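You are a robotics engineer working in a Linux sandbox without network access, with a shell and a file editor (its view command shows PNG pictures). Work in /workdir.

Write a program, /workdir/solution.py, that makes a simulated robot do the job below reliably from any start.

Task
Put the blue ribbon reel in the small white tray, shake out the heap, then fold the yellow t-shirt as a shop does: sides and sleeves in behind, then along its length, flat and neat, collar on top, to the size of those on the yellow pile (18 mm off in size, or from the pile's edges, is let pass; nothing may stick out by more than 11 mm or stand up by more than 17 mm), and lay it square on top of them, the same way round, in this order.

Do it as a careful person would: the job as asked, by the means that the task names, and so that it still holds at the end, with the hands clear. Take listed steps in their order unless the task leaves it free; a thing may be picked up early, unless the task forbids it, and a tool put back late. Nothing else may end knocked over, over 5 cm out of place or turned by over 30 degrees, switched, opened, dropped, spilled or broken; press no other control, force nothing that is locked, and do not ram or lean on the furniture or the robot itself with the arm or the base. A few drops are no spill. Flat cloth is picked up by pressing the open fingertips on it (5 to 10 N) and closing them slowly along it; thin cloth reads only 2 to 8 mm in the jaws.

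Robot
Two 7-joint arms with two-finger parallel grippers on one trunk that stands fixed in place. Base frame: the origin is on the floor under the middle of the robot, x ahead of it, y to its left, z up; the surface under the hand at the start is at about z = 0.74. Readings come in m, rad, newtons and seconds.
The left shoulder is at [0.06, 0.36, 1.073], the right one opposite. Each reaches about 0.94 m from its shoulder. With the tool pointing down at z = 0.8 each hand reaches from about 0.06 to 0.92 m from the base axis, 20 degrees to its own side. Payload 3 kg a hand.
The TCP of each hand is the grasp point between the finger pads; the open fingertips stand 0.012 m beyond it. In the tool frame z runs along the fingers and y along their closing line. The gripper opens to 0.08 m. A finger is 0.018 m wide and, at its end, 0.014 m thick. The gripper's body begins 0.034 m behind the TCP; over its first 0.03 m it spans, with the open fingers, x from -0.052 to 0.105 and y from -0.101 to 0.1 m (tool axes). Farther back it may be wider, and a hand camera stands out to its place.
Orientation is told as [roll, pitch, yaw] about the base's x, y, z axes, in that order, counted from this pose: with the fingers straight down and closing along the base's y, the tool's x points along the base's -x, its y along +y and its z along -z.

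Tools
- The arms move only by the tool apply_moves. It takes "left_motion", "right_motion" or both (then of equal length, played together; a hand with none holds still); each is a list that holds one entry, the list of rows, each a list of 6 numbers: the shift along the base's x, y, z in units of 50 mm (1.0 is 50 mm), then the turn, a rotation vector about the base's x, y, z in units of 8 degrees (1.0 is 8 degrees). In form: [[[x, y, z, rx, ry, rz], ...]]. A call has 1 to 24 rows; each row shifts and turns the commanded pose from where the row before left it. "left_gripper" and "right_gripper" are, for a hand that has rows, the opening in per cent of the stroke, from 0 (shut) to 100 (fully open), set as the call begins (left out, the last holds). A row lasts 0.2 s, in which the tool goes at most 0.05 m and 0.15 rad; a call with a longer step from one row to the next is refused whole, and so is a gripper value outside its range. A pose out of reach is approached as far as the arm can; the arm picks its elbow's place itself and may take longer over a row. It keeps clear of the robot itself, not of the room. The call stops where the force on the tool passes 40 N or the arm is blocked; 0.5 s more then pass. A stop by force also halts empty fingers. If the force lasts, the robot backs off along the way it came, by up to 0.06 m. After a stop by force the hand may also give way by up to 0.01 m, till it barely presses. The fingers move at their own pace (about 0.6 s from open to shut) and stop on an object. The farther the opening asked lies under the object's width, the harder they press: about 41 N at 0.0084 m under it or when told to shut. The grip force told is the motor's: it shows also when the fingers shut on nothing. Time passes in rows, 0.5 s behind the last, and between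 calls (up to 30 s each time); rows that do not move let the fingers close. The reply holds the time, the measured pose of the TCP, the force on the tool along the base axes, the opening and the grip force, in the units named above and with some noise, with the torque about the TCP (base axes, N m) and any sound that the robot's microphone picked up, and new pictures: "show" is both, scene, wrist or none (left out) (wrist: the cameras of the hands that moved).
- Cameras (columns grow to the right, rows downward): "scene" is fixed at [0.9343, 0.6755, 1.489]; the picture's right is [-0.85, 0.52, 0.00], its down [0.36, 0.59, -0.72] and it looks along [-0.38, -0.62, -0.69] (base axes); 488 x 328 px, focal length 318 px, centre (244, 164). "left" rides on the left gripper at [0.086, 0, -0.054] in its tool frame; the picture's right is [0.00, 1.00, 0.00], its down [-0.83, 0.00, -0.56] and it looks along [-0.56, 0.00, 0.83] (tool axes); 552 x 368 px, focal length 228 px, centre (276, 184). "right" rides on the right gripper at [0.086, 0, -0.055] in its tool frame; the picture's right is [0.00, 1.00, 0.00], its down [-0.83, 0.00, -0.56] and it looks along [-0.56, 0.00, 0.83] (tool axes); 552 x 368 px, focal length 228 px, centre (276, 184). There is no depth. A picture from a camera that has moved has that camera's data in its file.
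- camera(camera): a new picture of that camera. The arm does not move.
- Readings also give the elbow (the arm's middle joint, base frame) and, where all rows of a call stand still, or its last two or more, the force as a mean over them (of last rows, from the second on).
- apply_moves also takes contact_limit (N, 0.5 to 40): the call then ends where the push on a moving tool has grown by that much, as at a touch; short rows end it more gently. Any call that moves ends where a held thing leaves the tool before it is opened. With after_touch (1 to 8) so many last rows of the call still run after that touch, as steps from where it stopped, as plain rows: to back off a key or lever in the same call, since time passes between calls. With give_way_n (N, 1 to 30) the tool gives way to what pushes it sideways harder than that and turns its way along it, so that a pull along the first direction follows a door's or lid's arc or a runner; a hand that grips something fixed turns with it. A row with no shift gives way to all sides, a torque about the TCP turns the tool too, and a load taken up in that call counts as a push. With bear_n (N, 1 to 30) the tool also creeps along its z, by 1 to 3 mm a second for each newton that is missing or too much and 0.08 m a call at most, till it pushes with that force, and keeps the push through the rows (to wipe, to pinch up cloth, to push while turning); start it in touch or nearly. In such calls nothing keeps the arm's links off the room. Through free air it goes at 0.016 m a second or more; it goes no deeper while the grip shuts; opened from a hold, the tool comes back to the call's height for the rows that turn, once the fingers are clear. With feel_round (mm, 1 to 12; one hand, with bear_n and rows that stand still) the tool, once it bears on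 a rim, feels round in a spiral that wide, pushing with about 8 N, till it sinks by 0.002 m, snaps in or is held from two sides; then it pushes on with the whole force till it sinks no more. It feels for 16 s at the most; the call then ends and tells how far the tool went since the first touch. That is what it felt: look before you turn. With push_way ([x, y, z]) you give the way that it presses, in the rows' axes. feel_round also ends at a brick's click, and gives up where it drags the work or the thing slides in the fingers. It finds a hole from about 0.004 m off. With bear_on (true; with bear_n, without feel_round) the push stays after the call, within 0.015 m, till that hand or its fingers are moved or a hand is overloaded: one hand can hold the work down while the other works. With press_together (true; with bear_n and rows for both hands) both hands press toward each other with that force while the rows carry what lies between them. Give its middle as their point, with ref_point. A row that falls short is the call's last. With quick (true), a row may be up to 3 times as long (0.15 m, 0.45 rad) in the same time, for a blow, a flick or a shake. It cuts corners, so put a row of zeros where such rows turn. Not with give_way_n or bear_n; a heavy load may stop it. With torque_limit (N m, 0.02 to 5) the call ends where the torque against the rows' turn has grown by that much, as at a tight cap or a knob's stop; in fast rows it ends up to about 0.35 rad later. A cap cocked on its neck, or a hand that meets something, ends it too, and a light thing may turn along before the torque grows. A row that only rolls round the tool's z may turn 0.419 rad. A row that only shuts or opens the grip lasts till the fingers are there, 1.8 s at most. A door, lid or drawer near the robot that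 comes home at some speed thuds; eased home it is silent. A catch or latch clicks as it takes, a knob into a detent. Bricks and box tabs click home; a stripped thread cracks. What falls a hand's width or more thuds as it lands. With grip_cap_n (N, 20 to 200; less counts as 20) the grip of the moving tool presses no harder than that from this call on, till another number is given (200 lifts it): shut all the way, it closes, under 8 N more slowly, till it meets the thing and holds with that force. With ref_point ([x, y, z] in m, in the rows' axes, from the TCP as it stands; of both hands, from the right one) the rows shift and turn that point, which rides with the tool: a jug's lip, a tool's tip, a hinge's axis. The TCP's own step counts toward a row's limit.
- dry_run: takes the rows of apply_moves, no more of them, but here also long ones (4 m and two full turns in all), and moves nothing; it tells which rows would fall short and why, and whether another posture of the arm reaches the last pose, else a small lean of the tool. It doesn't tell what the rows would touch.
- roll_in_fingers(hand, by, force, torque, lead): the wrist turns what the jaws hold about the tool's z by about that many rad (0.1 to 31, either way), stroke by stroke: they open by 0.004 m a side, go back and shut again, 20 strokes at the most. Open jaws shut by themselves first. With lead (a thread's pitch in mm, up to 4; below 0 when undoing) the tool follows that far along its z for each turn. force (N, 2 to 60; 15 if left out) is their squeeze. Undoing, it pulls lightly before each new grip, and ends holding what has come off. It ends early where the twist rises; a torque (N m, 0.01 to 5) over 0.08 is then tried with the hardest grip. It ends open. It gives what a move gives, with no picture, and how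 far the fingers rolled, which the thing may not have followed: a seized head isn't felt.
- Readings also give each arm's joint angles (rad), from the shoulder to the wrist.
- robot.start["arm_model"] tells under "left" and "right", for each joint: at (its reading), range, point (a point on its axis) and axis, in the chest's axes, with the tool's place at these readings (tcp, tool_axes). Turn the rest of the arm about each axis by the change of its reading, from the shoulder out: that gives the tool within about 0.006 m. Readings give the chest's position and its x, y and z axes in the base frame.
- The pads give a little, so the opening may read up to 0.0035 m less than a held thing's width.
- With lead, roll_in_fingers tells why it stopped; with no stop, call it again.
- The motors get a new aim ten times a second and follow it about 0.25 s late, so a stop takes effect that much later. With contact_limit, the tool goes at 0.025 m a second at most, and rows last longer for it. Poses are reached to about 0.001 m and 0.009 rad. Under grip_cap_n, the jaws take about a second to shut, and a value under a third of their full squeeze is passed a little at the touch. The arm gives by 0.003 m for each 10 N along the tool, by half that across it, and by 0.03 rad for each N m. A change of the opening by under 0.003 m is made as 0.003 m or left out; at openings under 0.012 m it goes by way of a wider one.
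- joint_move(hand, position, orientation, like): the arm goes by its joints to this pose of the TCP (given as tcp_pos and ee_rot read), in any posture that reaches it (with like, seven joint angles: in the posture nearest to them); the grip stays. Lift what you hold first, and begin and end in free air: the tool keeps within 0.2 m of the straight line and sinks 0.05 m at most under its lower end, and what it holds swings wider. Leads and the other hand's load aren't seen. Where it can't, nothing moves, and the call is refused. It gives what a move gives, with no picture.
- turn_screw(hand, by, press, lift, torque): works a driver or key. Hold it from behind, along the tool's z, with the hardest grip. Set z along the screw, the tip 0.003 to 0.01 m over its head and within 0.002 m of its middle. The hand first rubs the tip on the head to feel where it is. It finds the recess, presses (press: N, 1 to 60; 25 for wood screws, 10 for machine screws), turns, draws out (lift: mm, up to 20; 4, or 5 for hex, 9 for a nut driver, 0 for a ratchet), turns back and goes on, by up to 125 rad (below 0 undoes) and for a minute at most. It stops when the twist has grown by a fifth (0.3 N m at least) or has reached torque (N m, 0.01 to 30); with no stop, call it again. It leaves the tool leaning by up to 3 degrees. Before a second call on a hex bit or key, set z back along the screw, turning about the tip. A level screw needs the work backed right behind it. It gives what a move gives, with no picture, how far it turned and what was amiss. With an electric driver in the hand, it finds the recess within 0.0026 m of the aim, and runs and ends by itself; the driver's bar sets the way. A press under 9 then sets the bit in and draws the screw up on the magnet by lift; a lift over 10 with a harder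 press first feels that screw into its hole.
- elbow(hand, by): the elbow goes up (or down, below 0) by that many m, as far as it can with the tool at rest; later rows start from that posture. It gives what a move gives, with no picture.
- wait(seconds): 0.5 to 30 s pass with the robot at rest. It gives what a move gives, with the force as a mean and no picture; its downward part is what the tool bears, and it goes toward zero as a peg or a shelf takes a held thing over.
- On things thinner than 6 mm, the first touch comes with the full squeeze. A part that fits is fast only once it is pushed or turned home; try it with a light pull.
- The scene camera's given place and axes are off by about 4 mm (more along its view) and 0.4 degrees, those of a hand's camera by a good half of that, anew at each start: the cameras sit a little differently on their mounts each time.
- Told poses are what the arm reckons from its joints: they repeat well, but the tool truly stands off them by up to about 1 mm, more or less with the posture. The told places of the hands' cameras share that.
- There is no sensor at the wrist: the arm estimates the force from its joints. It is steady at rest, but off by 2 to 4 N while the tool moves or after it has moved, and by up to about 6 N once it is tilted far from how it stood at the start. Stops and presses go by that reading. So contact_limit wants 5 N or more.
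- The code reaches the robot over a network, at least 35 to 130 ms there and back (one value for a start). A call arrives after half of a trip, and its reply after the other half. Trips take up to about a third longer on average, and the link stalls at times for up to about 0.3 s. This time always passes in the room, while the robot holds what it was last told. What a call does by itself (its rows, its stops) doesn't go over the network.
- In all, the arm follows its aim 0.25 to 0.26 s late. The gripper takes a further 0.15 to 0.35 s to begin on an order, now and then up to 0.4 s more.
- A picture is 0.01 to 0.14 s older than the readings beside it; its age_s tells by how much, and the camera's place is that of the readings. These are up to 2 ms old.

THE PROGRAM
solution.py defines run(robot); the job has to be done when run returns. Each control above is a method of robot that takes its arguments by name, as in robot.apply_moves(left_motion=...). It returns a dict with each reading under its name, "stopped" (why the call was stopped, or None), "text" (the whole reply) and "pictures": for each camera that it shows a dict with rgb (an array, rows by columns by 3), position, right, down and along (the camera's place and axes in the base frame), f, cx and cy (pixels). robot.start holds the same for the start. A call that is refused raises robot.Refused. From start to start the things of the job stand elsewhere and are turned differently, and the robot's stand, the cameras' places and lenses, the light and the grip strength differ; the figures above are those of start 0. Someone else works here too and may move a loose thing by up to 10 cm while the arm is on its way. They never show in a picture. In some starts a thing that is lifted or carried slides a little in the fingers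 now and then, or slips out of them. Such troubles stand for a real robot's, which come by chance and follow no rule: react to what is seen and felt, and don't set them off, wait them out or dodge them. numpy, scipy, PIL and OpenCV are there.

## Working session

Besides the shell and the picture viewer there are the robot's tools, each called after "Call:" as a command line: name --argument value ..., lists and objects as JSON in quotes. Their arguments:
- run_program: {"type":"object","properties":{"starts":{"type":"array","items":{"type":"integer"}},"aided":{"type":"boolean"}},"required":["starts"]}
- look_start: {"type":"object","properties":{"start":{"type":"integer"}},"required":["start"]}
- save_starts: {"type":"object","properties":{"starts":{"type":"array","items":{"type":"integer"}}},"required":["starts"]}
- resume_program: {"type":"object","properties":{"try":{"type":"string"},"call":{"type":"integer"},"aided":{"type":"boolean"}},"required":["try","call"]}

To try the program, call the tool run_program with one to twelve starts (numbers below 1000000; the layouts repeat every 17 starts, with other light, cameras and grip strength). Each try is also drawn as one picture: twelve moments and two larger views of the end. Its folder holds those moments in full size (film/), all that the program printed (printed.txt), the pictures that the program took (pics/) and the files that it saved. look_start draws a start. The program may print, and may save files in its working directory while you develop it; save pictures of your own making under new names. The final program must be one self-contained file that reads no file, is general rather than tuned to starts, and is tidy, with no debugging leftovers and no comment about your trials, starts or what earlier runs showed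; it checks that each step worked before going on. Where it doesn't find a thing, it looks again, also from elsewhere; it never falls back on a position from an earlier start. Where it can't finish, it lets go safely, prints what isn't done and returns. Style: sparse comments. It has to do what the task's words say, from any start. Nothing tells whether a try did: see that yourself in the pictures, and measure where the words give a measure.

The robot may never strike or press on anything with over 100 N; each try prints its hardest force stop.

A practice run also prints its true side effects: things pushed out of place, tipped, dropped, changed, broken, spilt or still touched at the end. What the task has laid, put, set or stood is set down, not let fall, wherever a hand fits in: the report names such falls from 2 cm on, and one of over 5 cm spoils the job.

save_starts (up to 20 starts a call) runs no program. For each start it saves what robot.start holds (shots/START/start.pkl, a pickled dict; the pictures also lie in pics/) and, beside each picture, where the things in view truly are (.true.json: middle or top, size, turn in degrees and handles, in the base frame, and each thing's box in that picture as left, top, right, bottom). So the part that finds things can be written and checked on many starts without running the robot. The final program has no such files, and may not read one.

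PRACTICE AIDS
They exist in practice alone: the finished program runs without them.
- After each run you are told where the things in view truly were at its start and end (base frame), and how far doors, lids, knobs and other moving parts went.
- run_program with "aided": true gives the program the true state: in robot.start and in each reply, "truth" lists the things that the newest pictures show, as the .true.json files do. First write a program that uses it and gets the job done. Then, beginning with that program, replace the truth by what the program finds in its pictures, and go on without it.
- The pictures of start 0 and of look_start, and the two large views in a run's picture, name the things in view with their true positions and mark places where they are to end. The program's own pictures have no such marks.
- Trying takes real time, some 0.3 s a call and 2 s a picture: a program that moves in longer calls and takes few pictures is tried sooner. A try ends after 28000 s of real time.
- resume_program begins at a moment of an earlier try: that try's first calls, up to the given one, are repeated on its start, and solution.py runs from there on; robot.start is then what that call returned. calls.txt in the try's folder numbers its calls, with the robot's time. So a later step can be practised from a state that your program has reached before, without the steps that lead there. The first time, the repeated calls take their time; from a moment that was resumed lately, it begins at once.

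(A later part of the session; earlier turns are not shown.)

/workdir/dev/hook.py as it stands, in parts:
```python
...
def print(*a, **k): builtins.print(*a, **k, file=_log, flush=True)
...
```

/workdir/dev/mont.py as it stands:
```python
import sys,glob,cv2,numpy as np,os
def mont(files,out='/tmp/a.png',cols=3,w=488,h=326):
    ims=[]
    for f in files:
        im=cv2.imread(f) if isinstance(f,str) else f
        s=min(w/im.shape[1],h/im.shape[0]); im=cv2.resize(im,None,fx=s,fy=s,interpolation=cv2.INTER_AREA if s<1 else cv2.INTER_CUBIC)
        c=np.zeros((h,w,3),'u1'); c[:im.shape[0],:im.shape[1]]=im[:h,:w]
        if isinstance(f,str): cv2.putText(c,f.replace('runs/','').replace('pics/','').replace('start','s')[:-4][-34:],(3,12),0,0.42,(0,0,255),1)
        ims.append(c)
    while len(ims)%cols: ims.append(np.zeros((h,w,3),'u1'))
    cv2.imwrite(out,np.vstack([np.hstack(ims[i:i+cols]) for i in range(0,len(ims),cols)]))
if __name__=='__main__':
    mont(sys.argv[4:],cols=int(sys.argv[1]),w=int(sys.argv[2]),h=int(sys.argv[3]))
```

```bash
cd /workdir; cat dev/pv2.py; cat dev/sum.sh; python3 dev/pv2.py 049_start34 049_start44 048_start29; grep -h "^T \|GAPS\|packet_err" runs/048_start29/log.txt | cut -c1-250
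```

```text
exec(open('/workdir/dev/off.py').read())
rows=[]
for run in sys.argv[1:]:
    L=open(f'/workdir/runs/{run}/log.txt').read().split('\n'); P=pairs(run)
    calls=[l.split() for l in open(f'/workdir/runs/{run}/calls.txt') if l[:1].isdigit()]
    ns=[]; last=0
    for l in L:
        if l.startswith('  #'): last=int(l.split()[0][1:])
        if l.startswith('= packet_errors'): ns.append((last,l[16:]))
    views=[int(os.path.basename(v)[1:4]) for v in sorted(glob.glob(f'/workdir/runs/{run}/v*_view.png'))]
    assert len(views)==len(P),(len(views),len(P))
    for n,txt in ns:
        ps=P[[i for i,v in enumerate(views) if v>n][0]][1]
        b=Bench(None); b.note_pile(ps)
        a=np.arange(0.16,-0.16,-0.001); U,V=np.meshgrid(a,a,indexing='ij'); Q=placed(b.mat,np.dstack([U,V]))
        import stereo as ST
        ims=[cv2.remap(p['rgb'],*ST.warp(p,Q[...,0],Q[...,1],0.805),cv2.INTER_LINEAR)[...,::-1].copy() for p in ps]
        for im in ims:
            for m,c in ((0,(255,0,0)),(18,(0,0,255))): cv2.rectangle(im,(160-107-m,160-122-m),(160+107+m,160+122+m),c,1)
        im=np.hstack(ims).copy(); cv2.putText(im,run+' '+str(n)+' '+txt,(4,14),0,0.45,(255,255,255),1); rows.append(im)
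if len(rows)>1 and len(rows)%2: rows.append(0*rows[0])
im=rows[0] if len(rows)==1 else np.vstack([np.hstack(rows[i:i+2]) for i in range(0,len(rows),2)])
cv2.imwrite('/tmp/a.png',cv2.resize(im,None,fx=1.15,fy=1.15))
#!/bin/sh
grep -v '^  #\|^TRUE\|^= pile\|^> lift \|^> slide\|^> look_at\|^> spread_by\|^> lift_by\|^> trail\|edge_line\|^> bring' /workdir/runs/$1/log.txt | sed 's/, 0.752\],R)/]/g; s/mask//g' | cut -c1-${2:-190}
T far own (-215   55  14) (-237  -40   2) ( 132   -6   3) ( 136  -46   8) neck ( 227   18   2) corners (-232  -86  17) (-213  118  12) ( 221  -90  11) ( 210  108  18) top 0.767 real 42
T pinched own (-211   48  11) (-226  -50   2) ( 126   -8   3) ( 125  -49   6) neck ( 219   10   2) corners (-217  -97  14) (-213  111  18) ( 205  -99  11) ( 208  100  17) top 0.78 real 96
GAPS 0.0039 0.0034
GAPS 0.0039 0.0034
T laid own (  96   40  55) ( 107  -52  58) (  49  -14  56) (  41  -55  64) neck ( 127    6  43) corners (-108  -96  65) (-102  102  61) ( 119 -105  63) ( 119  102  64) top 0.824 real 152
T patted own (  97   39  55) ( 107  -52  58) (  49  -14  56) (  41  -55  64) neck ( 126    6  41) corners (-108  -98  60) (-105  102  54) ( 120 -105  63) ( 117  105  63) top 0.817 real 192
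= packet_errors (0.011,0.004,0.017)
```

View /tmp/a.png

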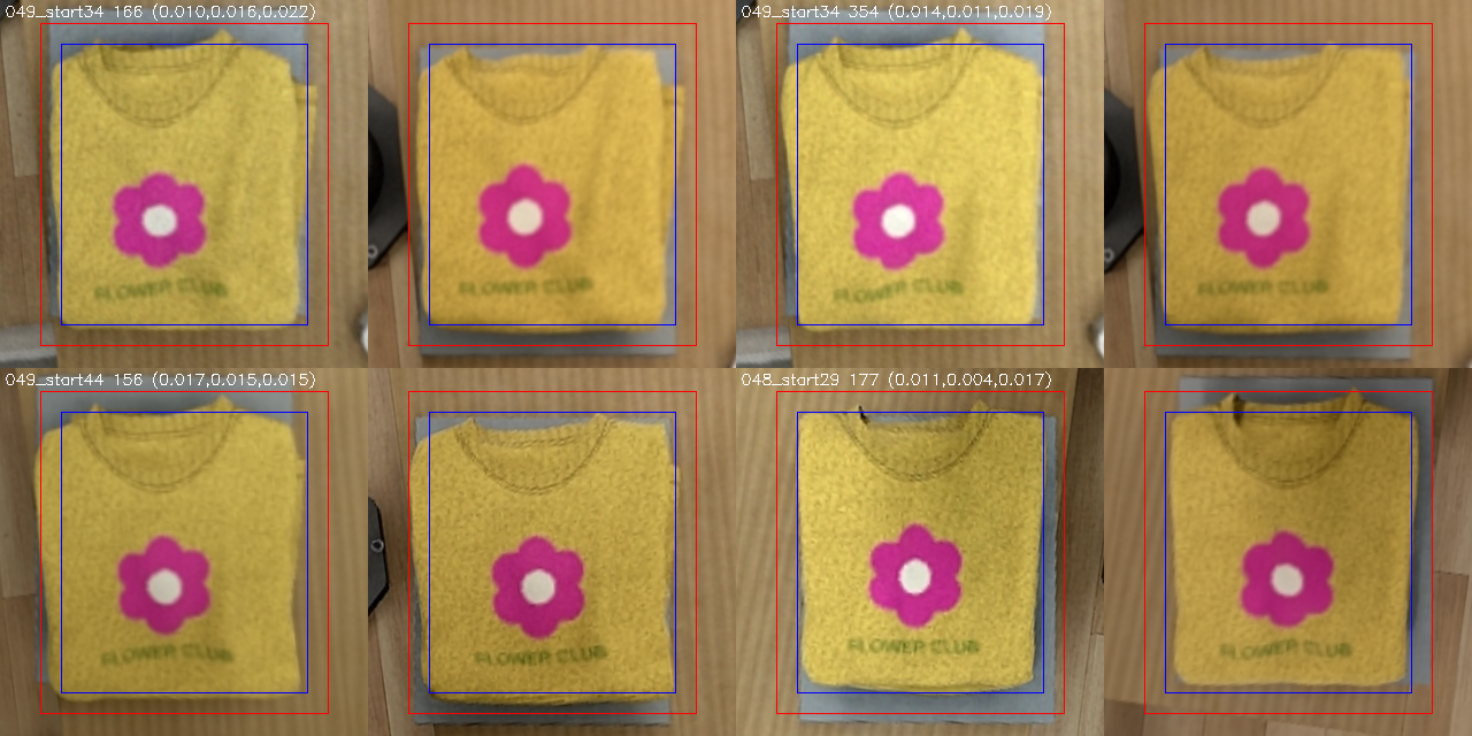

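```bash
cd /workdir; cat > dev/strips.py <<'E'
import sys,re,ast,numpy as np
def ax(y): y=np.radians(y); return np.array([[np.cos(y),np.sin(y)],[-np.sin(y),np.cos(y)]])
for run in sys.argv[1:]:
    T=None
    for l in open(f'/workdir/runs/{run}/log.txt'):
        if l.startswith('TRUE') and 'yellow t-shirt' in l: T=ast.literal_eval(l[l.index('{'):l.rindex('}')+1])
        m=re.match(r'= find_strip Box\(\[(.*?), (.*?)\],(.*?),\[(.*?)\]',l) or (re.match(r'= fit_shirt Lie\(\[(.*?), (.*?)\],(.*?),(m.*)\)',l) if prev.startswith('> fold_far') else None) if 'prev' in dir() else None
        if l[0]=='>' : prev=l
        if m and T:
            c=np.array([float(m[1]),float(m[2])]); A=ax(float(m[3]))
            L=lambda ps:' '.join('(%4d %4d)'%tuple(np.round((np.array(p[:2])-c)@A.T*1000)) for p in ps)
            print(run,'strip' if 'strip' in l else 'half ',m[3],'own',L(T['own_corners']),'neck',L([T['neck']]),'corners',L(sorted(T['corners'],key=lambda p:tuple(np.sign((np.array(p[:2])-c)@A.T)))))
        if l.startswith('T ') or l.startswith('GAPS') or l.startswith('= packet'): print('    ',l.strip()[:200])
E
python3 dev/strips.py 049_start34 049_start40 049_start44 040_start29 040_start32 045_start29; grep -n -A32 "^> take_middle" runs/049_start44/log.txt | cut -c1-220
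```

```text
049_start34 half  84.4 own (-230   38) (-240 -148) ( 122 -252) ( 141  -54) neck ( 226   -1) corners (-243 -168) (-236  100) ( 122 -252) ( 224   86)
049_start34 strip 83.4 own (-225   18) (-232  -55) ( 144   31) ( 137  -65) neck ( 226   11) corners (-233  -98) (-237   92) ( 223  -96) ( 222   89)
     GAPS 0.0068 0.0033
     T patted own ( 100   25  62) (  91  -76  58) (  33   43  62) (  39  -47  58) neck ( 117   21  57) corners (-122  -95  58) (-116  109  64) (  85 -116  54) ( 106  113  53) top 0.82 real 1167
     = packet_errors (0.010,0.016,0.022)
049_start34 half  82.6 own (-257   37) (-239 -153) ( 121 -255) ( 122  -54) neck ( 225    3) corners (-240 -168) (-255   94) ( 121 -255) ( 213  102)
049_start34 strip 82.6 own (-246   40) (-231  -49) ( 147   40) ( 132  -50) neck ( 232    6) corners (-236  -99) (-246   94) ( 225 -101) ( 221   99)
     GAPS 0.0057 0.004
     T patted own ( 101   56  52) (  99  -66  58) (  36   46  64) (  45  -38  57) neck ( 118   21  48) corners (-116  -95  53) (-121  101  68) ( 112  -91  72) ( 102  122  53) top 0.818 real 2330
     = packet_errors (0.014,0.011,0.019)
049_start40 half  83.7 own (-245   36) (-239 -167) ( 130 -257) ( 139  -49) neck ( 226    2) corners (-241 -171) (-246  101) ( 148 -244) ( 217   98)
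049_start40 strip 82.9 own (-239   37) (-228  -38) ( 148   44) ( 141  -55) neck ( 232    3) corners (-234 -101) (-239  100) ( 230  -98) ( 216   99)
     GAPS 0.0043 0.0022
049_start44 half  82.5 own (-248   40) (-237 -163) ( 134 -258) ( 124  -40) neck ( 231   -1) corners (-237 -173) (-244  100) ( 134 -258) ( 217   99)
049_start44 strip 82.3 own (-242   39) (-226  -42) ( 154   39) ( 130  -36) neck ( 235    4) corners (-229 -104) (-239  101) ( 231 -101) ( 220  105)
     GAPS 0.0061 0.0036
     T patted own (  93   43  57) (  88  -60  58) (  43   45  63) (  35  -28  55) neck ( 118   12  48) corners (-120 -104  62) (-120  106  58) ( 115  -94  70) ( 104  115  56) top 0.816 real 1033
     = packet_errors (0.017,0.015,0.015)
040_start29 half  -84.5 own (-241  164) (-226  -56) ( 120   37) ( 130  269) neck ( 230    2) corners (-239 -113) (-241  164) ( 219  -98) ( 130  269)
040_start29 strip -84.0 own (-239   57) (-228  -46) ( 119   37) ( 127  -41) neck ( 235    3) corners (-241 -106) (-235  107) ( 221  -98) ( 223   93)
     = packet_errors (0.016,0.020,0.008)
040_start32 half  -86.0 own (-242  152) (-231  -78) ( 145   51) ( 115  260) neck ( 232   10) corners (-232 -113) (-243  173) ( 227  -86) ( 115  260)
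040_start32 strip -84.8 own (-242   59) (-233  -56) ( 148   60) ( 134   -6) neck ( 232    9) corners (-235 -105) (-244  103) ( 225  -93) ( 221   96)
     = packet_errors (0.010,0.011,0.005)
045_start29 half  -81.8 own (-233  147) (-242  -43) ( 131   -5) ( 132  268) neck ( 232    3) corners (-242  -96) (-239  155) ( 217 -101) ( 132  268)
045_start29 strip -82.2 own (-230   37) (-238  -42) ( 133   -6) ( 138  -51) neck ( 236    4) corners (-241  -93) (-235  100) ( 221  -99) ( 227   94)
     T pinched own (-202   55  11) (-219  -51   2) ( 119  -13   3) ( 113  -49   7) neck ( 204   12   2) corners (-215  -95   5) (-202  117   8) ( 184 -103  10) ( 188  108  10) top 0.787 real 862
     GAPS 0.0052 0.0062
     T patted own (  98   50  56) ( 107  -51  59) (  35  -19  56) (  22  -56  63) neck ( 111    2  56) corners (-122  -89  62) (-117  103  65) ( 107 -104  50) (  93  113  52) top 0.818 real 967
     = packet_errors (0.010,0.010,0.006)
176:> take_middle Box([0.529, 0.136],82.3,[0.491, 0.203]) real 839
177-  #133 t=304.5 joint_move {'hand': 'left', 'position': [0.5, 0.36, 1.07], 'orientation': [0, 0, 0], 'like': [0, -0.3, 0, 2.4, 0, 1.0, 0]}  0.007] / right_elbow: [0.031, -0.403, 1.395] / chest position: [-0.0, -0.0, 1
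178-  #134 t=306.2 joint_move {'hand': 'right', 'position': [0.5, -0.36, 1.07], 'orientation': [0, 0, 0], 'like': [0, -0.3, 0, 2.4, 0, 1.0, 0]} 1.047, 0.0] / right_elbow: [0.04, -0.3599, 1.399] / chest position: [-0.0001
179-  #135 t=311.6 right_g=55.0 left_gr=55.0 l [0.435, 0.31, 0.999] [0, 12, -8] F[1.2, -1.6, -0.4] g0.0441 r [0.624, -0.037, 1.001] [0, -9, 172] F[-1.4, -0.9, 0.3] g0.0439  
180-  #136 t=314.0 right_g=55.0 r [0.628, 0.122, 0.768] [0, -9, 172] F[-0.5, -1.1, -0.6] g0.0439  
181-  #137 t=315.4 bear_n=7 r [0.626, 0.122, 0.756] [0, -9, 172] F[-0.3, -1.2, 3.1] g0.0439  
182-  #138 t=316.8 bear_n=7 r [0.626, 0.123, 0.755] [0, -9, 172] F[-0.5, -2.1, 7.5] g0.0439  
183-  #139 t=319.6 bear_n=7 right_g=0.0 r [0.626, 0.123, 0.755] [0, -9, 172] F[-1.9, 0.1, 7.4] g0.0036  
184-  #140 t=321.1  r [0.628, 0.118, 0.768] [-22, -22, -180] F[-1.3, 0.6, -0.7] g0.0036  
185-  #141 t=322.9  l [0.436, 0.148, 0.87] [0, 12, -8] F[0.2, 0.1, -1.3] g0.0441  
186-  #142 t=324.5 left_gr=55.0 l [0.44, 0.149, 0.768] [0, 12, -8] F[0.4, -1.6, 0.5] g0.0441  
187-  #143 t=325.9 bear_n=7 l [0.438, 0.149, 0.758] [0, 12, -8] F[1.0, -1.0, 6.6] g0.0441  
188-  #144 t=332.1 bear_n=7 left_gr=0.0 l [0.438, 0.148, 0.758] [0, 12, -8] F[2.3, -0.6, 6.6] g0.0061  
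189-GAPS 0.0061 0.0036
190-  #145 t=337.9  l [0.37, -0.329, 0.836] [-1, -4, -8] F[0.1, -1.0, -0.4] g0.0032 r [0.564, -0.357, 0.838] [-6, -5, 173] F[-1.5, 1.8, -1.6] g0.0036  
191-  #146 t=338.9  l [0.363, -0.368, 0.829] [-4, -6, -7] F[2.4, -2.0, 0.0] g0.0032 r [0.558, -0.396, 0.831] [-4, -3, 173] F[1.6, 0.9, -0.6] g0.0036  
192-  #147 t=340.7 left_gr=40.0 right_g=40.0 l [0.364, -0.368, 0.829] [-4, -6, -7] F[2.3, -1.8, -1.3] g0.0323 r [0.558, -0.397, 0.832] [-4, -3, 173] F[1.7, 0.7, -0.5] g0.0315  
193-  #148 t=342.4  l [0.359, -0.403, 0.918] [-10, -9, -7] F[0.1, -1.0, -1.8] g0.0323 r [0.553, -0.432, 0.921] [-4, -3, 173] F[-0.2, -0.9, -1.8] g0.0315  
194-  #149 t=343.8  l [0.36, -0.263, 0.919] [-10, -9, -7] F[-0.7, -2.9, -0.2] g0.0323 r [0.554, -0.571, 0.922] [-4, -3, 173] F[0.5, 0.3, -1.1] g0.0315  
195-  #150 t=347.8  l [0.439, 0.5, 1.08] [0, 0, 0] F[-0.8, -2.7, -0.5] g0.0323  
196-  #151 t=353.3 right_g=55.0 r [0.4, -0.22, 0.813] [0, 0, 172] F[0.8, 0.2, 1.0] g0.0435  
197-  #152 t=357.7 right_g=55.0 r [0.547, -0.364, 0.851] [0, 0, 172] F[0.0, -0.4, -1.5] g0.0435  
198-T patted own (  93   43  57) (  88  -60  58) (  43   45  63) (  35  -28  55) neck ( 118   12  48) corners (-120 -104  62) (-120  106  58) ( 115  -94  70) ( 104  115  56) top 0.816 real 1033
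199-> check_packet real 1033
200-> look_at_pile Box([0.476, -0.278],82.4,[0.3, 0.25]) real 1033
201-  #154 t=359.2 right_g=100.0 r [0.548, -0.363, 0.881] [0, 0, 172] F[-0.4, -0.7, 1.0] g0.0796  
202-  #155 t=364.4 left_gr=100.0 right_g=100.0 l [0.476, -0.09, 1.221] [0, 10, 0] F[1.3, -1.0, -1.5] g0.0796 r [0.477, -0.41, 1.221] [0, 10, 0] F[0.0, 0.0, -0.9] g0.0796  
203-  #156 t=365.6 elbow {'hand': 'right', 'by': 0.3}
204-TRUE  yellow t-shirt {'own_corners': [[0.445, -0.183, 0.797], [0.547, -0.201, 0.798], [0.436, -0.232, 0.803], [0.508, -0.25, 0.795]], 'neck': [0.479, -0.162, 0.788], 'lies_open': 0.31, 'top_z': 0.816, 'centre': [0.47
205-= pile True Box([0.481, -0.279],82.7,[0.3, 0.25]) Box([0.478, -0.28],82.7,[0.244, 0.215]) near/left 0.352 0.42800000000000016
206-= packet_errors (0.017,0.015,0.015)
207-> look_at_pile Box([0.481, -0.279],82.7,[0.3, 0.25]) real 1040
208-  #159 t=367.1 left_gr=100.0 right_g=100.0 l [0.481, -0.09, 1.22] [0, 10, 0] F[-0.4, -2.6, -3.4] g0.0796 r [0.481, -0.41, 1.22] [0, 10, 0] F[-0.2, 0.1, 0.2] g0.0796  
```

```bash
cd /workdir; cat > dev/gaps.py <<'E'
import sys,re,glob,numpy as np
from scipy.spatial.transform import Rotation as R
pat=re.compile(r'([lr]) \[(.*?)\] \[(.*?)\] F\[(.*?)\] g([\d.]+)')
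for run in sys.argv[1:]:
    L=open(f'/workdir/runs/{run}/log.txt').read().split('\n'); ctx=''; lie=''
    for i,l in enumerate(L):
        if l.startswith('> ') and l.split()[1] in ('spread','fold_near_side','fold_far_side','take_middle','lift'): ctx=l.split()[1]+' '+' '.join(l.split()[-4:-2] if l.split()[1]=='spread' else [])
        if l.startswith('= fit_shirt'): lie=l[16:]
        if 'bear_n' in l and re.search(r'_g\w*=0\.0',l) and ctx[:4]!='lift':
            nxt=next((m for m in L[i+1:] if m.startswith('  #')),''); after={m[0]:m[4] for m in pat.findall(nxt)}
            out=[]
            for h,p,e,F,g in pat.findall(l):
                r=R.from_euler('xyz',eval(e),degrees=True); up=r.apply([0,0,1]); y=r.apply([0,1,0])
                out.append('%s (%s) lean %2.0f roll %2.0f Fz %4.1f g %s>%s'%(h,p,np.degrees(np.arccos(up[2])),abs(np.degrees(np.arcsin(y[2]))),eval(F)[2],g[3:],after.get(h,'      ')[3:]))
            nl=next((m for m in L[i+1:] if m.startswith('= fit_shirt')),'')
            print(run[-7:],l.split()[0],'%-19s'%ctx,' | '.join(out),lie[-14:],'->',nl[-14:])
E
python3 dev/gaps.py 049_start34 049_start36 049_start40 049_start44 | cut -c1-215
```

```text
start34 #54 spread 0.620 0.440  l (0.758, 0.377, 0.757) lean  0 roll  0 Fz  7.1 g 044>044 | r (0.558, -0.03, 0.755) lean  0 roll  0 Fz  7.0 g 044>044 m0.23,ov0.390) -> m0.57,ov0.723)
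start34 #69 spread 0.311 0.460  l (0.519, 0.336, 0.755) lean  0 roll  0 Fz  7.1 g 037>037 | r (0.493, 0.027, 0.755) lean  0 roll  0 Fz  6.6 g 042>040 m0.57,ov0.723) -> m0.73,ov0.899)
start34 #85 spread 0.432 0.390  l (0.405, 0.048, 0.755) lean  0 roll  0 Fz  6.0 g 040>040 | r (0.831, 0.004, 0.758) lean 36 roll  1 Fz  7.5 g 037>033 m0.73,ov0.899) -> m0.61,ov0.809)
start34 #99 spread 0.423 0.370  l (0.564, 0.393, 0.755) lean  0 roll  0 Fz  6.7 g 042>040 | r (0.506, -0.034, 0.755) lean  0 roll  0 Fz  6.9 g 035>035 m0.61,ov0.809) -> m0.59,ov0.727)
start34 #114 fold_near_side      l (0.558, 0.365, 0.755) lean  1 roll  1 Fz  6.7 g 042>040 | r (0.548, -0.06, 0.755) lean  0 roll  0 Fz  7.2 g 048>044 m0.59,ov0.727) -> m0.96,ov0.963)
start34 #128 fold_far_side       l (0.606, 0.339, 0.755) lean  0 roll  0 Fz  8.0 g 026>026 | r (0.558, -0.09, 0.755) lean  0 roll  0 Fz  7.3 g 024>022 m0.96,ov0.963) -> m0.21,ov0.228)
start34 #149 take_middle         r (0.581, 0.125, 0.755) lean 10 roll  0 Fz  7.3 g 055>033 m0.96,ov0.963) -> m0.21,ov0.228)
start34 #154 take_middle         l (0.396, 0.145, 0.758) lean 14 roll  0 Fz  6.9 g 068>040 m0.96,ov0.963) -> m0.21,ov0.228)
start34 #212 spread 0.620 0.440  l (0.759, 0.39, 0.755) lean  0 roll  0 Fz  7.0 g 037>035 | r (0.433, 0.077, 0.754) lean  0 roll  0 Fz  6.5 g 040>037 m0.24,ov0.324) -> m0.44,ov0.579)
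start34 #228 spread 0.343 0.440  l (0.653, 0.377, 0.755) lean  0 roll  0 Fz  6.9 g 035>035 | r (0.575, 0.037, 0.756) lean  0 roll  0 Fz  7.1 g 040>040 m0.44,ov0.579) -> m0.54,ov0.851)
start34 #242 fold_near_side      l (0.462, 0.285, 0.755) lean  0 roll  0 Fz  7.3 g 042>040 | r (0.595, -0.06, 0.757) lean  0 roll  0 Fz  6.8 g 077>000 m0.54,ov0.851) -> m0.33,ov0.366)
start34 #271 spread 0.620 0.440  l (0.75, 0.379, 0.756) lean  1 roll  1 Fz  6.9 g 037>035 | r (0.508, -0.01, 0.756) lean  0 roll  0 Fz  7.5 g 046>044 m0.26,ov0.352) -> m0.45,ov0.550)
start34 #287 spread 0.423 0.370  l (0.756, 0.383, 0.756) lean  0 roll  0 Fz  7.0 g 037>037 | r (0.628, -0.002, 0.755) lean  0 roll  0 Fz  8.1 g 035>033 m0.45,ov0.550) -> m0.61,ov0.751)
start34 #302 fold_near_side      l (0.532, 0.34, 0.755) lean  0 roll  0 Fz  7.2 g 035>035 | r (0.544, -0.082, 0.755) lean  0 roll  0 Fz  6.5 g 033>033 m0.61,ov0.751) -> m0.92,ov0.949)
start34 #316 fold_far_side       l (0.619, 0.339, 0.755) lean  0 roll  0 Fz  6.9 g 033>033 | r (0.558, -0.086, 0.755) lean  0 roll  0 Fz  6.9 g 033>033 m0.92,ov0.949) -> m0.16,ov0.168)
start34 #337 take_middle         r (0.588, 0.125, 0.755) lean 10 roll  0 Fz  7.5 g 077>042 m0.92,ov0.949) -> m0.16,ov0.168)
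start34 #342 take_middle         l (0.404, 0.148, 0.758) lean 15 roll  0 Fz  7.3 g 057>029 m0.92,ov0.949) -> m0.16,ov0.168)
start34 #412 spread 0.620 0.440  l (0.739, 0.383, 0.757) lean  1 roll  1 Fz  7.5 g 040>040 | r (0.459, 0.01, 0.754) lean  0 roll  0 Fz  7.7 g 042>042 m0.26,ov0.397) -> m0.31,ov0.530)
start34 #428 spread 0.620 0.440  l (0.59, 0.088, 0.757) lean 18 roll  0 Fz  7.9 g 042>037 | r (0.811, -0.075, 0.758) lean 28 roll  0 Fz  6.3 g 046>044 m0.31,ov0.530) -> m0.60,ov0.842)
start34 #445 spread 0.432 0.390  l (0.416, 0.062, 0.755) lean  0 roll  0 Fz  7.1 g 044>042 | r (0.802, 0.023, 0.759) lean 34 roll  0 Fz  6.3 g 073>068 m0.60,ov0.842) -> 
start36 #55 spread 0.620 0.440  l (0.704, 0.38, 0.757) lean  1 roll  1 Fz  7.4 g 048>046 | r (0.512, -0.03, 0.755) lean  0 roll  0 Fz  8.1 g 051>048 m0.25,ov0.382) -> m0.56,ov0.703)
start36 #71 spread 0.311 0.460  l (0.519, 0.318, 0.755) lean  0 roll  0 Fz  7.6 g 044>042 | r (0.512, 0.016, 0.755) lean  1 roll  0 Fz  5.9 g 040>037 m0.56,ov0.703) -> m0.81,ov0.924)
start36 #85 fold_near_side      l (0.397, 0.069, 0.755) lean  0 roll  0 Fz  7.4 g 037>035 | r (0.812, 0.064, 0.76) lean 41 roll  4 Fz  8.2 g 020>020 m0.81,ov0.924) -> m0.25,ov0.237)
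start36 #112 spread 0.620 0.440  l (0.712, 0.363, 0.757) lean  0 roll  0 Fz  7.6 g 046>044 | r (0.476, 0.006, 0.758) lean  1 roll  0 Fz  7.1 g 044>042 m0.24,ov0.356) -> m0.44,ov0.566)
start36 #127 spread 0.423 0.370  l (0.687, 0.338, 0.756) lean  0 roll  0 Fz  6.7 g 029>026 | r (0.685, -0.072, 0.756) lean  0 roll  0 Fz  6.7 g 044>044 m0.44,ov0.566) -> m0.28,ov0.380)
start36 #154 spread 0.620 0.440  l (0.691, 0.366, 0.756) lean  0 roll  0 Fz  6.9 g 064>055 | r (0.327, 0.021, 0.755) lean  0 roll  0 Fz  6.7 g 042>042 m0.29,ov0.432) -> m0.46,ov0.584)
start36 #169 spread 0.490 0.380  l (0.784, 0.449, 0.755) lean  0 roll  0 Fz  6.5 g 068>066 | r (0.536, 0.069, 0.755) lean  0 roll  0 Fz  7.5 g 042>040 m0.46,ov0.584) -> m0.61,ov0.748)
start36 #184 spread 0.311 0.460  l (0.421, 0.3, 0.754) lean  1 roll  1 Fz  6.6 g 037>035 | r (0.397, 0.0, 0.754) lean  0 roll  0 Fz  5.4 g 035>035 m0.61,ov0.748) -> m0.78,ov0.919)
start36 #200 fold_near_side      l (0.401, 0.067, 0.755) lean  0 roll  0 Fz  7.9 g 033>033 | r (0.806, 0.072, 0.76) lean 40 roll  3 Fz  8.6 g 029>026 m0.78,ov0.919) -> m0.26,ov0.268)
start36 #230 spread 0.620 0.440  l (0.716, 0.414, 0.755) lean  0 roll  0 Fz  7.2 g 044>042 | r (0.476, 0.043, 0.757) lean  0 roll  0 Fz  6.3 g 044>042 m0.28,ov0.359) -> m0.44,ov0.530)
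start36 #245 spread 0.432 0.390  l (0.798, 0.454, 0.752) lean  0 roll  0 Fz  6.5 g 035>035 | r (0.601, 0.077, 0.755) lean  0 roll  0 Fz  6.2 g 035>035 m0.44,ov0.530) -> m0.61,ov0.778)
start36 #259 spread 0.423 0.370  l (0.515, 0.312, 0.755) lean  0 roll  0 Fz  6.9 g 042>042 | r (0.556, -0.105, 0.755) lean  0 roll  0 Fz  6.9 g 042>040 m0.61,ov0.778) -> m0.60,ov0.739)
start36 #273 spread 0.423 0.370  l (0.534, 0.373, 0.755) lean  0 roll  0 Fz  5.8 g 037>037 | r (0.535, -0.052, 0.754) lean  0 roll  0 Fz  7.1 g 044>044 m0.60,ov0.739) -> m0.56,ov0.728)
start36 #288 spread 0.423 0.370  l (0.541, 0.355, 0.755) lean  0 roll  0 Fz  7.3 g 040>040 | r (0.545, -0.068, 0.755) lean  0 roll  0 Fz  7.2 g 040>040 m0.56,ov0.728) -> m0.60,ov0.728)
start36 #301 spread 0.423 0.370  l (0.543, 0.372, 0.755) lean  0 roll  0 Fz  8.2 g 037>037 | r (0.547, -0.055, 0.755) lean  0 roll  0 Fz  8.1 g 033>033 m0.60,ov0.728) -> m0.60,ov0.731)
start36 #315 spread 0.423 0.370  l (0.532, 0.352, 0.755) lean  0 roll  0 Fz  5.9 g 044>044 | r (0.553, -0.068, 0.755) lean  1 roll  1 Fz  8.8 g 040>040 m0.60,ov0.731) -> m0.57,ov0.727)
start36 #329 spread 0.423 0.370  l (0.534, 0.363, 0.755) lean  0 roll  0 Fz  6.8 g 040>040 | r (0.552, -0.055, 0.755) lean  0 roll  0 Fz  7.0 g 040>037 m0.57,ov0.727) -> m0.21,ov0.372)
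start36 #357 spread 0.620 0.440  l (0.687, 0.374, 0.755) lean  0 roll  0 Fz  7.8 g 051>048 | r (0.395, -0.004, 0.755) lean  0 roll  0 Fz  6.7 g 040>037 m0.21,ov0.372) -> m0.47,ov0.573)
start36 #374 spread 0.432 0.390  l (0.555, 0.244, 0.754) lean  0 roll  0 Fz  6.8 g 040>040 | r (0.796, -0.082, 0.755) lean 29 roll  0 Fz  6.5 g 037>037 m0.47,ov0.573) -> m0.51,ov0.738)
start36 #390 spread 0.423 0.370  l (0.563, 0.393, 0.755) lean  1 roll  1 Fz  7.4 g 037>037 | r (0.562, -0.026, 0.755) lean  1 roll  1 Fz  7.0 g 033>033 m0.51,ov0.738) -> m0.59,ov0.734)
start36 #404 fold_near_side      l (0.54, 0.352, 0.755) lean  0 roll  0 Fz  7.2 g 033>033 | r (0.532, -0.071, 0.755) lean  0 roll  0 Fz  9.2 g 029>029 m0.59,ov0.734) -> 
start40 #62 spread 0.620 0.440  l (0.757, 0.38, 0.757) lean  0 roll  0 Fz  7.1 g 068>065 | r (0.549, -0.022, 0.754) lean  1 roll  0 Fz  6.7 g 050>050 m0.21,ov0.376) -> m0.57,ov0.699)
start40 #78 spread 0.311 0.460  l (0.52, 0.329, 0.755) lean  0 roll  0 Fz  7.3 g 040>037 | r (0.502, 0.021, 0.755) lean  0 roll  0 Fz  7.1 g 040>040 m0.57,ov0.699) -> m0.60,ov0.879)
start40 #92 spread 0.423 0.370  l (0.404, 0.064, 0.755) lean  0 roll  0 Fz 13.4 g 037>037 | r (0.799, 0.065, 0.759) lean 36 roll  1 Fz  8.2 g 031>028 m0.60,ov0.879) -> m0.46,ov0.694)
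start40 #108 spread 0.423 0.370  l (0.541, 0.354, 0.755) lean  0 roll  0 Fz  6.8 g 037>037 | r (0.554, -0.036, 0.757) lean  0 roll  0 Fz  7.3 g 040>040 m0.46,ov0.694) -> m0.60,ov0.741)
start40 #125 fold_near_side      l (0.538, 0.347, 0.755) lean  0 roll  0 Fz  6.1 g 034>034 | r (0.546, -0.075, 0.755) lean  0 roll  0 Fz  7.0 g 037>037 m0.60,ov0.741) -> m0.91,ov0.956)
start40 #138 fold_far_side       l (0.611, 0.338, 0.755) lean  0 roll  0 Fz  7.6 g 034>034 | r (0.555, -0.08, 0.755) lean  0 roll  0 Fz  7.1 g 037>037 m0.91,ov0.956) -> m0.18,ov0.156)
start40 #159 take_middle         r (0.581, 0.122, 0.756) lean 10 roll  0 Fz  6.7 g 022>022 m0.91,ov0.956) -> m0.18,ov0.156)
start40 #165 take_middle         l (0.398, 0.145, 0.758) lean 14 roll  0 Fz  6.9 g 043>040 m0.91,ov0.956) -> m0.18,ov0.156)
start40 #228 spread 0.620 0.440  l (0.758, 0.364, 0.76) lean  0 roll  0 Fz  7.5 g 081>074 | r (0.435, 0.08, 0.758) lean  0 roll  0 Fz  7.6 g 037>034 m0.26,ov0.343) -> m0.25,ov0.518)
start40 #243 spread 0.620 0.440  l (0.577, 0.046, 0.757) lean 18 roll  0 Fz  7.1 g 037>034 | r (0.798, -0.081, 0.758) lean 12 roll  1 Fz  7.5 g 040>037 m0.25,ov0.518) -> m0.44,ov0.692)
start40 #287 spread 0.620 0.440  l (0.761, 0.389, 0.758) lean  0 roll  0 Fz  7.0 g 050>047 | r (0.472, -0.011, 0.755) lean  1 roll  0 Fz  6.9 g 040>040 m0.36,ov0.461) -> m0.39,ov0.522)
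start40 #303 spread 0.432 0.390  l (0.587, 0.261, 0.755) lean  0 roll  0 Fz  7.3 g 040>040 | r (0.787, -0.115, 0.754) lean  2 roll  0 Fz  7.5 g 040>040 m0.39,ov0.522) -> m0.27,ov0.399)
start40 #331 spread 0.620 0.440  l (0.74, 0.397, 0.756) lean  0 roll  0 Fz  7.5 g 034>034 | r (0.502, -0.012, 0.755) lean  0 roll  0 Fz  6.6 g 037>037 m0.21,ov0.318) -> m0.48,ov0.570)
start40 #347 spread 0.432 0.390  l (0.562, 0.233, 0.755) lean  1 roll  0 Fz  6.7 g 040>040 | r (0.781, -0.124, 0.754) lean  0 roll  0 Fz  6.9 g 040>040 m0.48,ov0.570) -> m0.44,ov0.699)
start40 #362 spread 0.423 0.370  l (0.559, 0.396, 0.755) lean  0 roll  0 Fz  7.0 g 040>040 | r (0.569, -0.02, 0.755) lean  0 roll  0 Fz  7.3 g 028>025 m0.44,ov0.699) -> m0.38,ov0.622)
start40 #376 spread 0.423 0.370  l (0.546, 0.35, 0.757) lean  0 roll  0 Fz  7.1 g 043>040 | r (0.568, -0.048, 0.755) lean  0 roll  0 Fz  6.8 g 028>028 m0.38,ov0.622) -> m0.43,ov0.487)
start40 #393 spread 0.432 0.390  l (0.57, 0.34, 0.756) lean  0 roll  0 Fz  7.1 g 043>040 | r (0.604, -0.071, 0.755) lean  0 roll  0 Fz  7.3 g 040>040 m0.43,ov0.487) -> m0.31,ov0.657)
start40 #423 spread 0.620 0.440  l (0.751, 0.377, 0.753) lean  0 roll  0 Fz  0.3 g 043>561 | r (0.469, -0.021, 0.757) lean  0 roll  0 Fz  1.3 g 000>561 m0.30,ov0.333) -> m0.31,ov0.336)
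start40 #448 spread 0.620 0.440  l (0.753, 0.38, 0.755) lean  0 roll  0 Fz  6.7 g 040>037 | r (0.404, 0.033, 0.755) lean  0 roll  0 Fz  7.1 g 034>031 m0.23,ov0.341) -> 
start44 #61 spread 0.620 0.440  l (0.75, 0.362, 0.756) lean  0 roll  0 Fz  6.9 g 044>044 | r (0.474, -0.003, 0.755) lean  0 roll  0 Fz  7.0 g 040>040 m0.34,ov0.362) -> m0.49,ov0.602)
start44 #76 spread 0.432 0.390  l (0.608, 0.174, 0.755) lean  0 roll  0 Fz  7.0 g 042>042 | r (0.838, -0.16, 0.756) lean 35 roll  2 Fz  5.1 g 038>038 m0.49,ov0.602) -> m0.46,ov0.763)
start44 #92 spread 0.423 0.370  l (0.608, 0.372, 0.755) lean  0 roll  0 Fz  6.4 g 038>036 | r (0.568, -0.052, 0.755) lean  0 roll  0 Fz  8.3 g 025>025 m0.46,ov0.763) -> m0.66,ov0.796)
start44 #106 fold_near_side      l (0.591, 0.362, 0.755) lean  1 roll  1 Fz  6.7 g 034>034 | r (0.515, -0.06, 0.755) lean  0 roll  0 Fz  8.1 g 034>034 m0.66,ov0.796) -> m0.94,ov0.953)
start44 #119 fold_far_side       l (0.656, 0.338, 0.755) lean  1 roll  1 Fz  8.0 g 032>030 | r (0.593, -0.086, 0.755) lean  0 roll  0 Fz  6.8 g 030>030 m0.94,ov0.953) -> 
start44 #139 take_middle         r (0.626, 0.123, 0.755) lean  9 roll  0 Fz  7.4 g 036>036 m0.94,ov0.953) -> 
start44 #144 take_middle         l (0.438, 0.148, 0.758) lean 12 roll  0 Fz  6.6 g 061>032 m0.94,ov0.953) -> 
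```

```bash
cd /workdir; sh dev/sum.sh 049_start36 | grep -v "^  \|^Trace\|^$" | head -120; python3 dev/mont.py 6 320 192 runs/049_start36/v*.png
```

```text
> survey real 1
= seen_in [0.412, 0.14, 0.789]
= seen_in [0.412, 0.142, 0.789]
> pick [0.412, 0.14, 0.789] 0 real 7
= seen_in [0.41, 0.14, 0.789]
= seen_in [0.41, 0.14, 0.789]
> put 0 real 14
> make_room (0.032) real 37
> work_on (0.033) (0.000) real 67
= fit_shirt Lie([0.484, 0.597],0.6,m0.22,ov0.188)
> start_afresh (0.033) real 68
> work_on (0.067) (0.000) real 213
= fit_shirt Lie([0.525, 0.237],53.8,m0.25,ov0.382)
> spread {left:([0.703, 0.379],right:([0.512, -0.031]} 0.620 0.440 real 213
> work_on (0.127) (0.000) real 384
= fit_shirt Lie([0.727, 0.175],1.0,m0.56,ov0.703)
= best_hold (0.115,True,({left:([0.518, 0.318],right:([0.511, 0.016]},0.311,0.460))
> spread {left:([0.518, 0.318],right:([0.511, 0.016]} 0.311 0.460 real 384
> work_on (0.162) (0.004) real 514
= fit_shirt Lie([0.596, 0.16],179.4,m0.81,ov0.924)
> fold_near_side {left:([0.397, 0.069],right:([0.81, 0.063]} 0.423 real 514
Shaking the shirt out again: a move was stopped: stopped in row 5 (left hand): the arm was blocked; the commanded pose is now the measured one
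> let_go real 586
> work_on (0.043) (0.000) real 615
= fit_shirt Lie([0.559, 0.124],-96.8,m0.25,ov0.237)
> start_afresh (0.043) real 615
> work_on (0.063) (0.000) real 769
= fit_shirt Lie([0.671, 0.126],144.3,m0.24,ov0.356)
> spread {left:([0.711, 0.363],right:([0.476, 0.005]} 0.620 0.440 real 769
> work_on (0.102) (0.000) real 899
= fit_shirt Lie([0.776, 0.139],91.7,m0.44,ov0.566)
= best_hold (0.267,True,({left:([0.686, 0.339],right:([0.683, -0.072]},0.423,0.370))
> spread {left:([0.686, 0.339],right:([0.683, -0.072]} 0.423 0.370 real 900
> work_on (0.070) (0.000) real 1029
= fit_shirt Lie([0.747, 0.167],94.4,m0.28,ov0.380)
> start_afresh (0.070) real 1029
> work_on (0.077) (0.000) real 1140
= fit_shirt Lie([0.469, 0.209],-114.1,m0.29,ov0.432)
> spread {left:([0.691, 0.365],right:([0.327, 0.02]} 0.620 0.440 real 1140
> work_on (0.109) (0.003) real 1284
= fit_shirt Lie([0.777, 0.187],141.5,m0.46,ov0.584)
= best_hold (0.616,False,({left:([0.783, 0.449],right:([0.535, 0.069]},0.490,0.380))
> spread {left:([0.783, 0.449],right:([0.535, 0.069]} 0.490 0.380 real 1284
> work_on (0.133) (0.000) real 1397
= fit_shirt Lie([0.632, 0.151],-1.3,m0.61,ov0.748)
= best_hold (0.066,True,({left:([0.421, 0.3],right:([0.396, 0.0]},0.311,0.460))
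> spread {left:([0.421, 0.3],right:([0.396, 0.0]} 0.311 0.460 real 1397
> work_on (0.160) (0.004) real 1468
= fit_shirt Lie([0.596, 0.158],-179.7,m0.78,ov0.919)
> fold_near_side {left:([0.401, 0.068],right:([0.805, 0.071]} 0.423 real 1468
Shaking the shirt out again: a move was stopped: stopped in row 5 (left hand): the arm was blocked; the commanded pose is now the measured one
> let_go real 1529
> work_on (0.048) (0.000) real 1548
= fit_shirt Lie([0.802, 0.125],80.2,m0.26,ov0.268)
> start_afresh (0.048) real 1548
> work_on (0.064) (0.000) real 1643
= fit_shirt Lie([0.665, 0.164],142.1,m0.28,ov0.359)
> spread {left:([0.715, 0.414],right:([0.475, 0.042]} 0.620 0.440 real 1644
> work_on (0.097) (0.000) real 1770
= fit_shirt Lie([0.797, 0.178],-123.0,m0.44,ov0.530)
= best_hold (0.481,True,({left:([0.797, 0.453],right:([0.601, 0.076]},0.432,0.390))
> spread {left:([0.797, 0.453],right:([0.601, 0.076]} 0.432 0.390 real 1771
> work_on (0.140) (0.000) real 1851
= fit_shirt Lie([0.626, 0.106],-82.6,m0.61,ov0.778)
= best_hold (0.053,False,({left:([0.514, 0.313],right:([0.555, -0.105]},0.423,0.370))
> spread {left:([0.514, 0.313],right:([0.555, -0.105]} 0.423 0.370 real 1852
> work_on (0.134) (0.000) real 1942
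= fit_shirt Lie([0.628, 0.147],-89.8,m0.60,ov0.739)
= best_hold (0.030,True,({left:([0.533, 0.373],right:([0.534, -0.054]},0.423,0.370))
> spread {left:([0.533, 0.373],right:([0.534, -0.054]} 0.423 0.370 real 1943
> work_on (0.133) (0.000) real 2025
= fit_shirt Lie([0.64, 0.138],-88.4,m0.56,ov0.728)
= best_hold (0.025,False,({left:([0.541, 0.357],right:([0.544, -0.068]},0.423,0.370))
> spread {left:([0.541, 0.357],right:([0.544, -0.068]} 0.423 0.370 real 2026
> work_on (0.130) (0.000) real 2125
= fit_shirt Lie([0.639, 0.149],-88.8,m0.60,ov0.728)
= best_hold (0.000,True,({left:([0.542, 0.372],right:([0.546, -0.055]},0.423,0.370))
> spread {left:([0.542, 0.372],right:([0.546, -0.055]} 0.423 0.370 real 2126
> work_on (0.132) (0.000) real 2221
= fit_shirt Lie([0.638, 0.137],-86.0,m0.60,ov0.731)
= best_hold (0.026,False,({left:([0.532, 0.353],right:([0.552, -0.069]},0.423,0.370))
> spread {left:([0.532, 0.353],right:([0.552, -0.069]} 0.423 0.370 real 2222
> work_on (0.129) (0.000) real 2331
= fit_shirt Lie([0.638, 0.145],-86.9,m0.57,ov0.727)
= best_hold (0.031,True,({left:([0.533, 0.363],right:([0.551, -0.055]},0.423,0.370))
> spread {left:([0.533, 0.363],right:([0.551, -0.055]} 0.423 0.370 real 2332
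> work_on (0.128) (0.000) real 2424
> start_afresh (0.128) real 2424
> work_on (0.066) (0.001) real 2521
= fit_shirt Lie([0.475, 0.189],-108.3,m0.21,ov0.372)
> spread {left:([0.686, 0.375],right:([0.395, -0.004]} 0.620 0.440 real 2521
> work_on (0.106) (0.001) real 2650
= fit_shirt Lie([0.77, 0.174],137.7,m0.47,ov0.573)
= best_hold (0.471,False,({left:([0.554, 0.245],right:([0.797, -0.083]},0.432,0.390))
> spread {left:([0.554, 0.245],right:([0.797, -0.083]} 0.432 0.390 real 2651
> work_on (0.135) (0.000) real 2766
= fit_shirt Lie([0.651, 0.195],90.7,m0.51,ov0.738)
> spread {left:([0.562, 0.393],right:([0.562, -0.027]} 0.423 0.370 real 2766
> work_on (0.132) (0.000) real 2907
= fit_shirt Lie([0.627, 0.15],89.3,m0.59,ov0.734)
> fold_near_side {left:([0.538, 0.352],right:([0.531, -0.073]} 0.423 real 2907
Shaking the shirt out again: a move was stopped: stopped in row 6 (left hand): the force on the tool passed its limit at 40 N (the readings are from after the stop); the commanded pose is no
> let_go real 2958
> let_go real 2977
<run_path>.Trouble: the shirt would not lie flat
During handling of the above exception, another exception occurred:
RuntimeError: dev time limit
```

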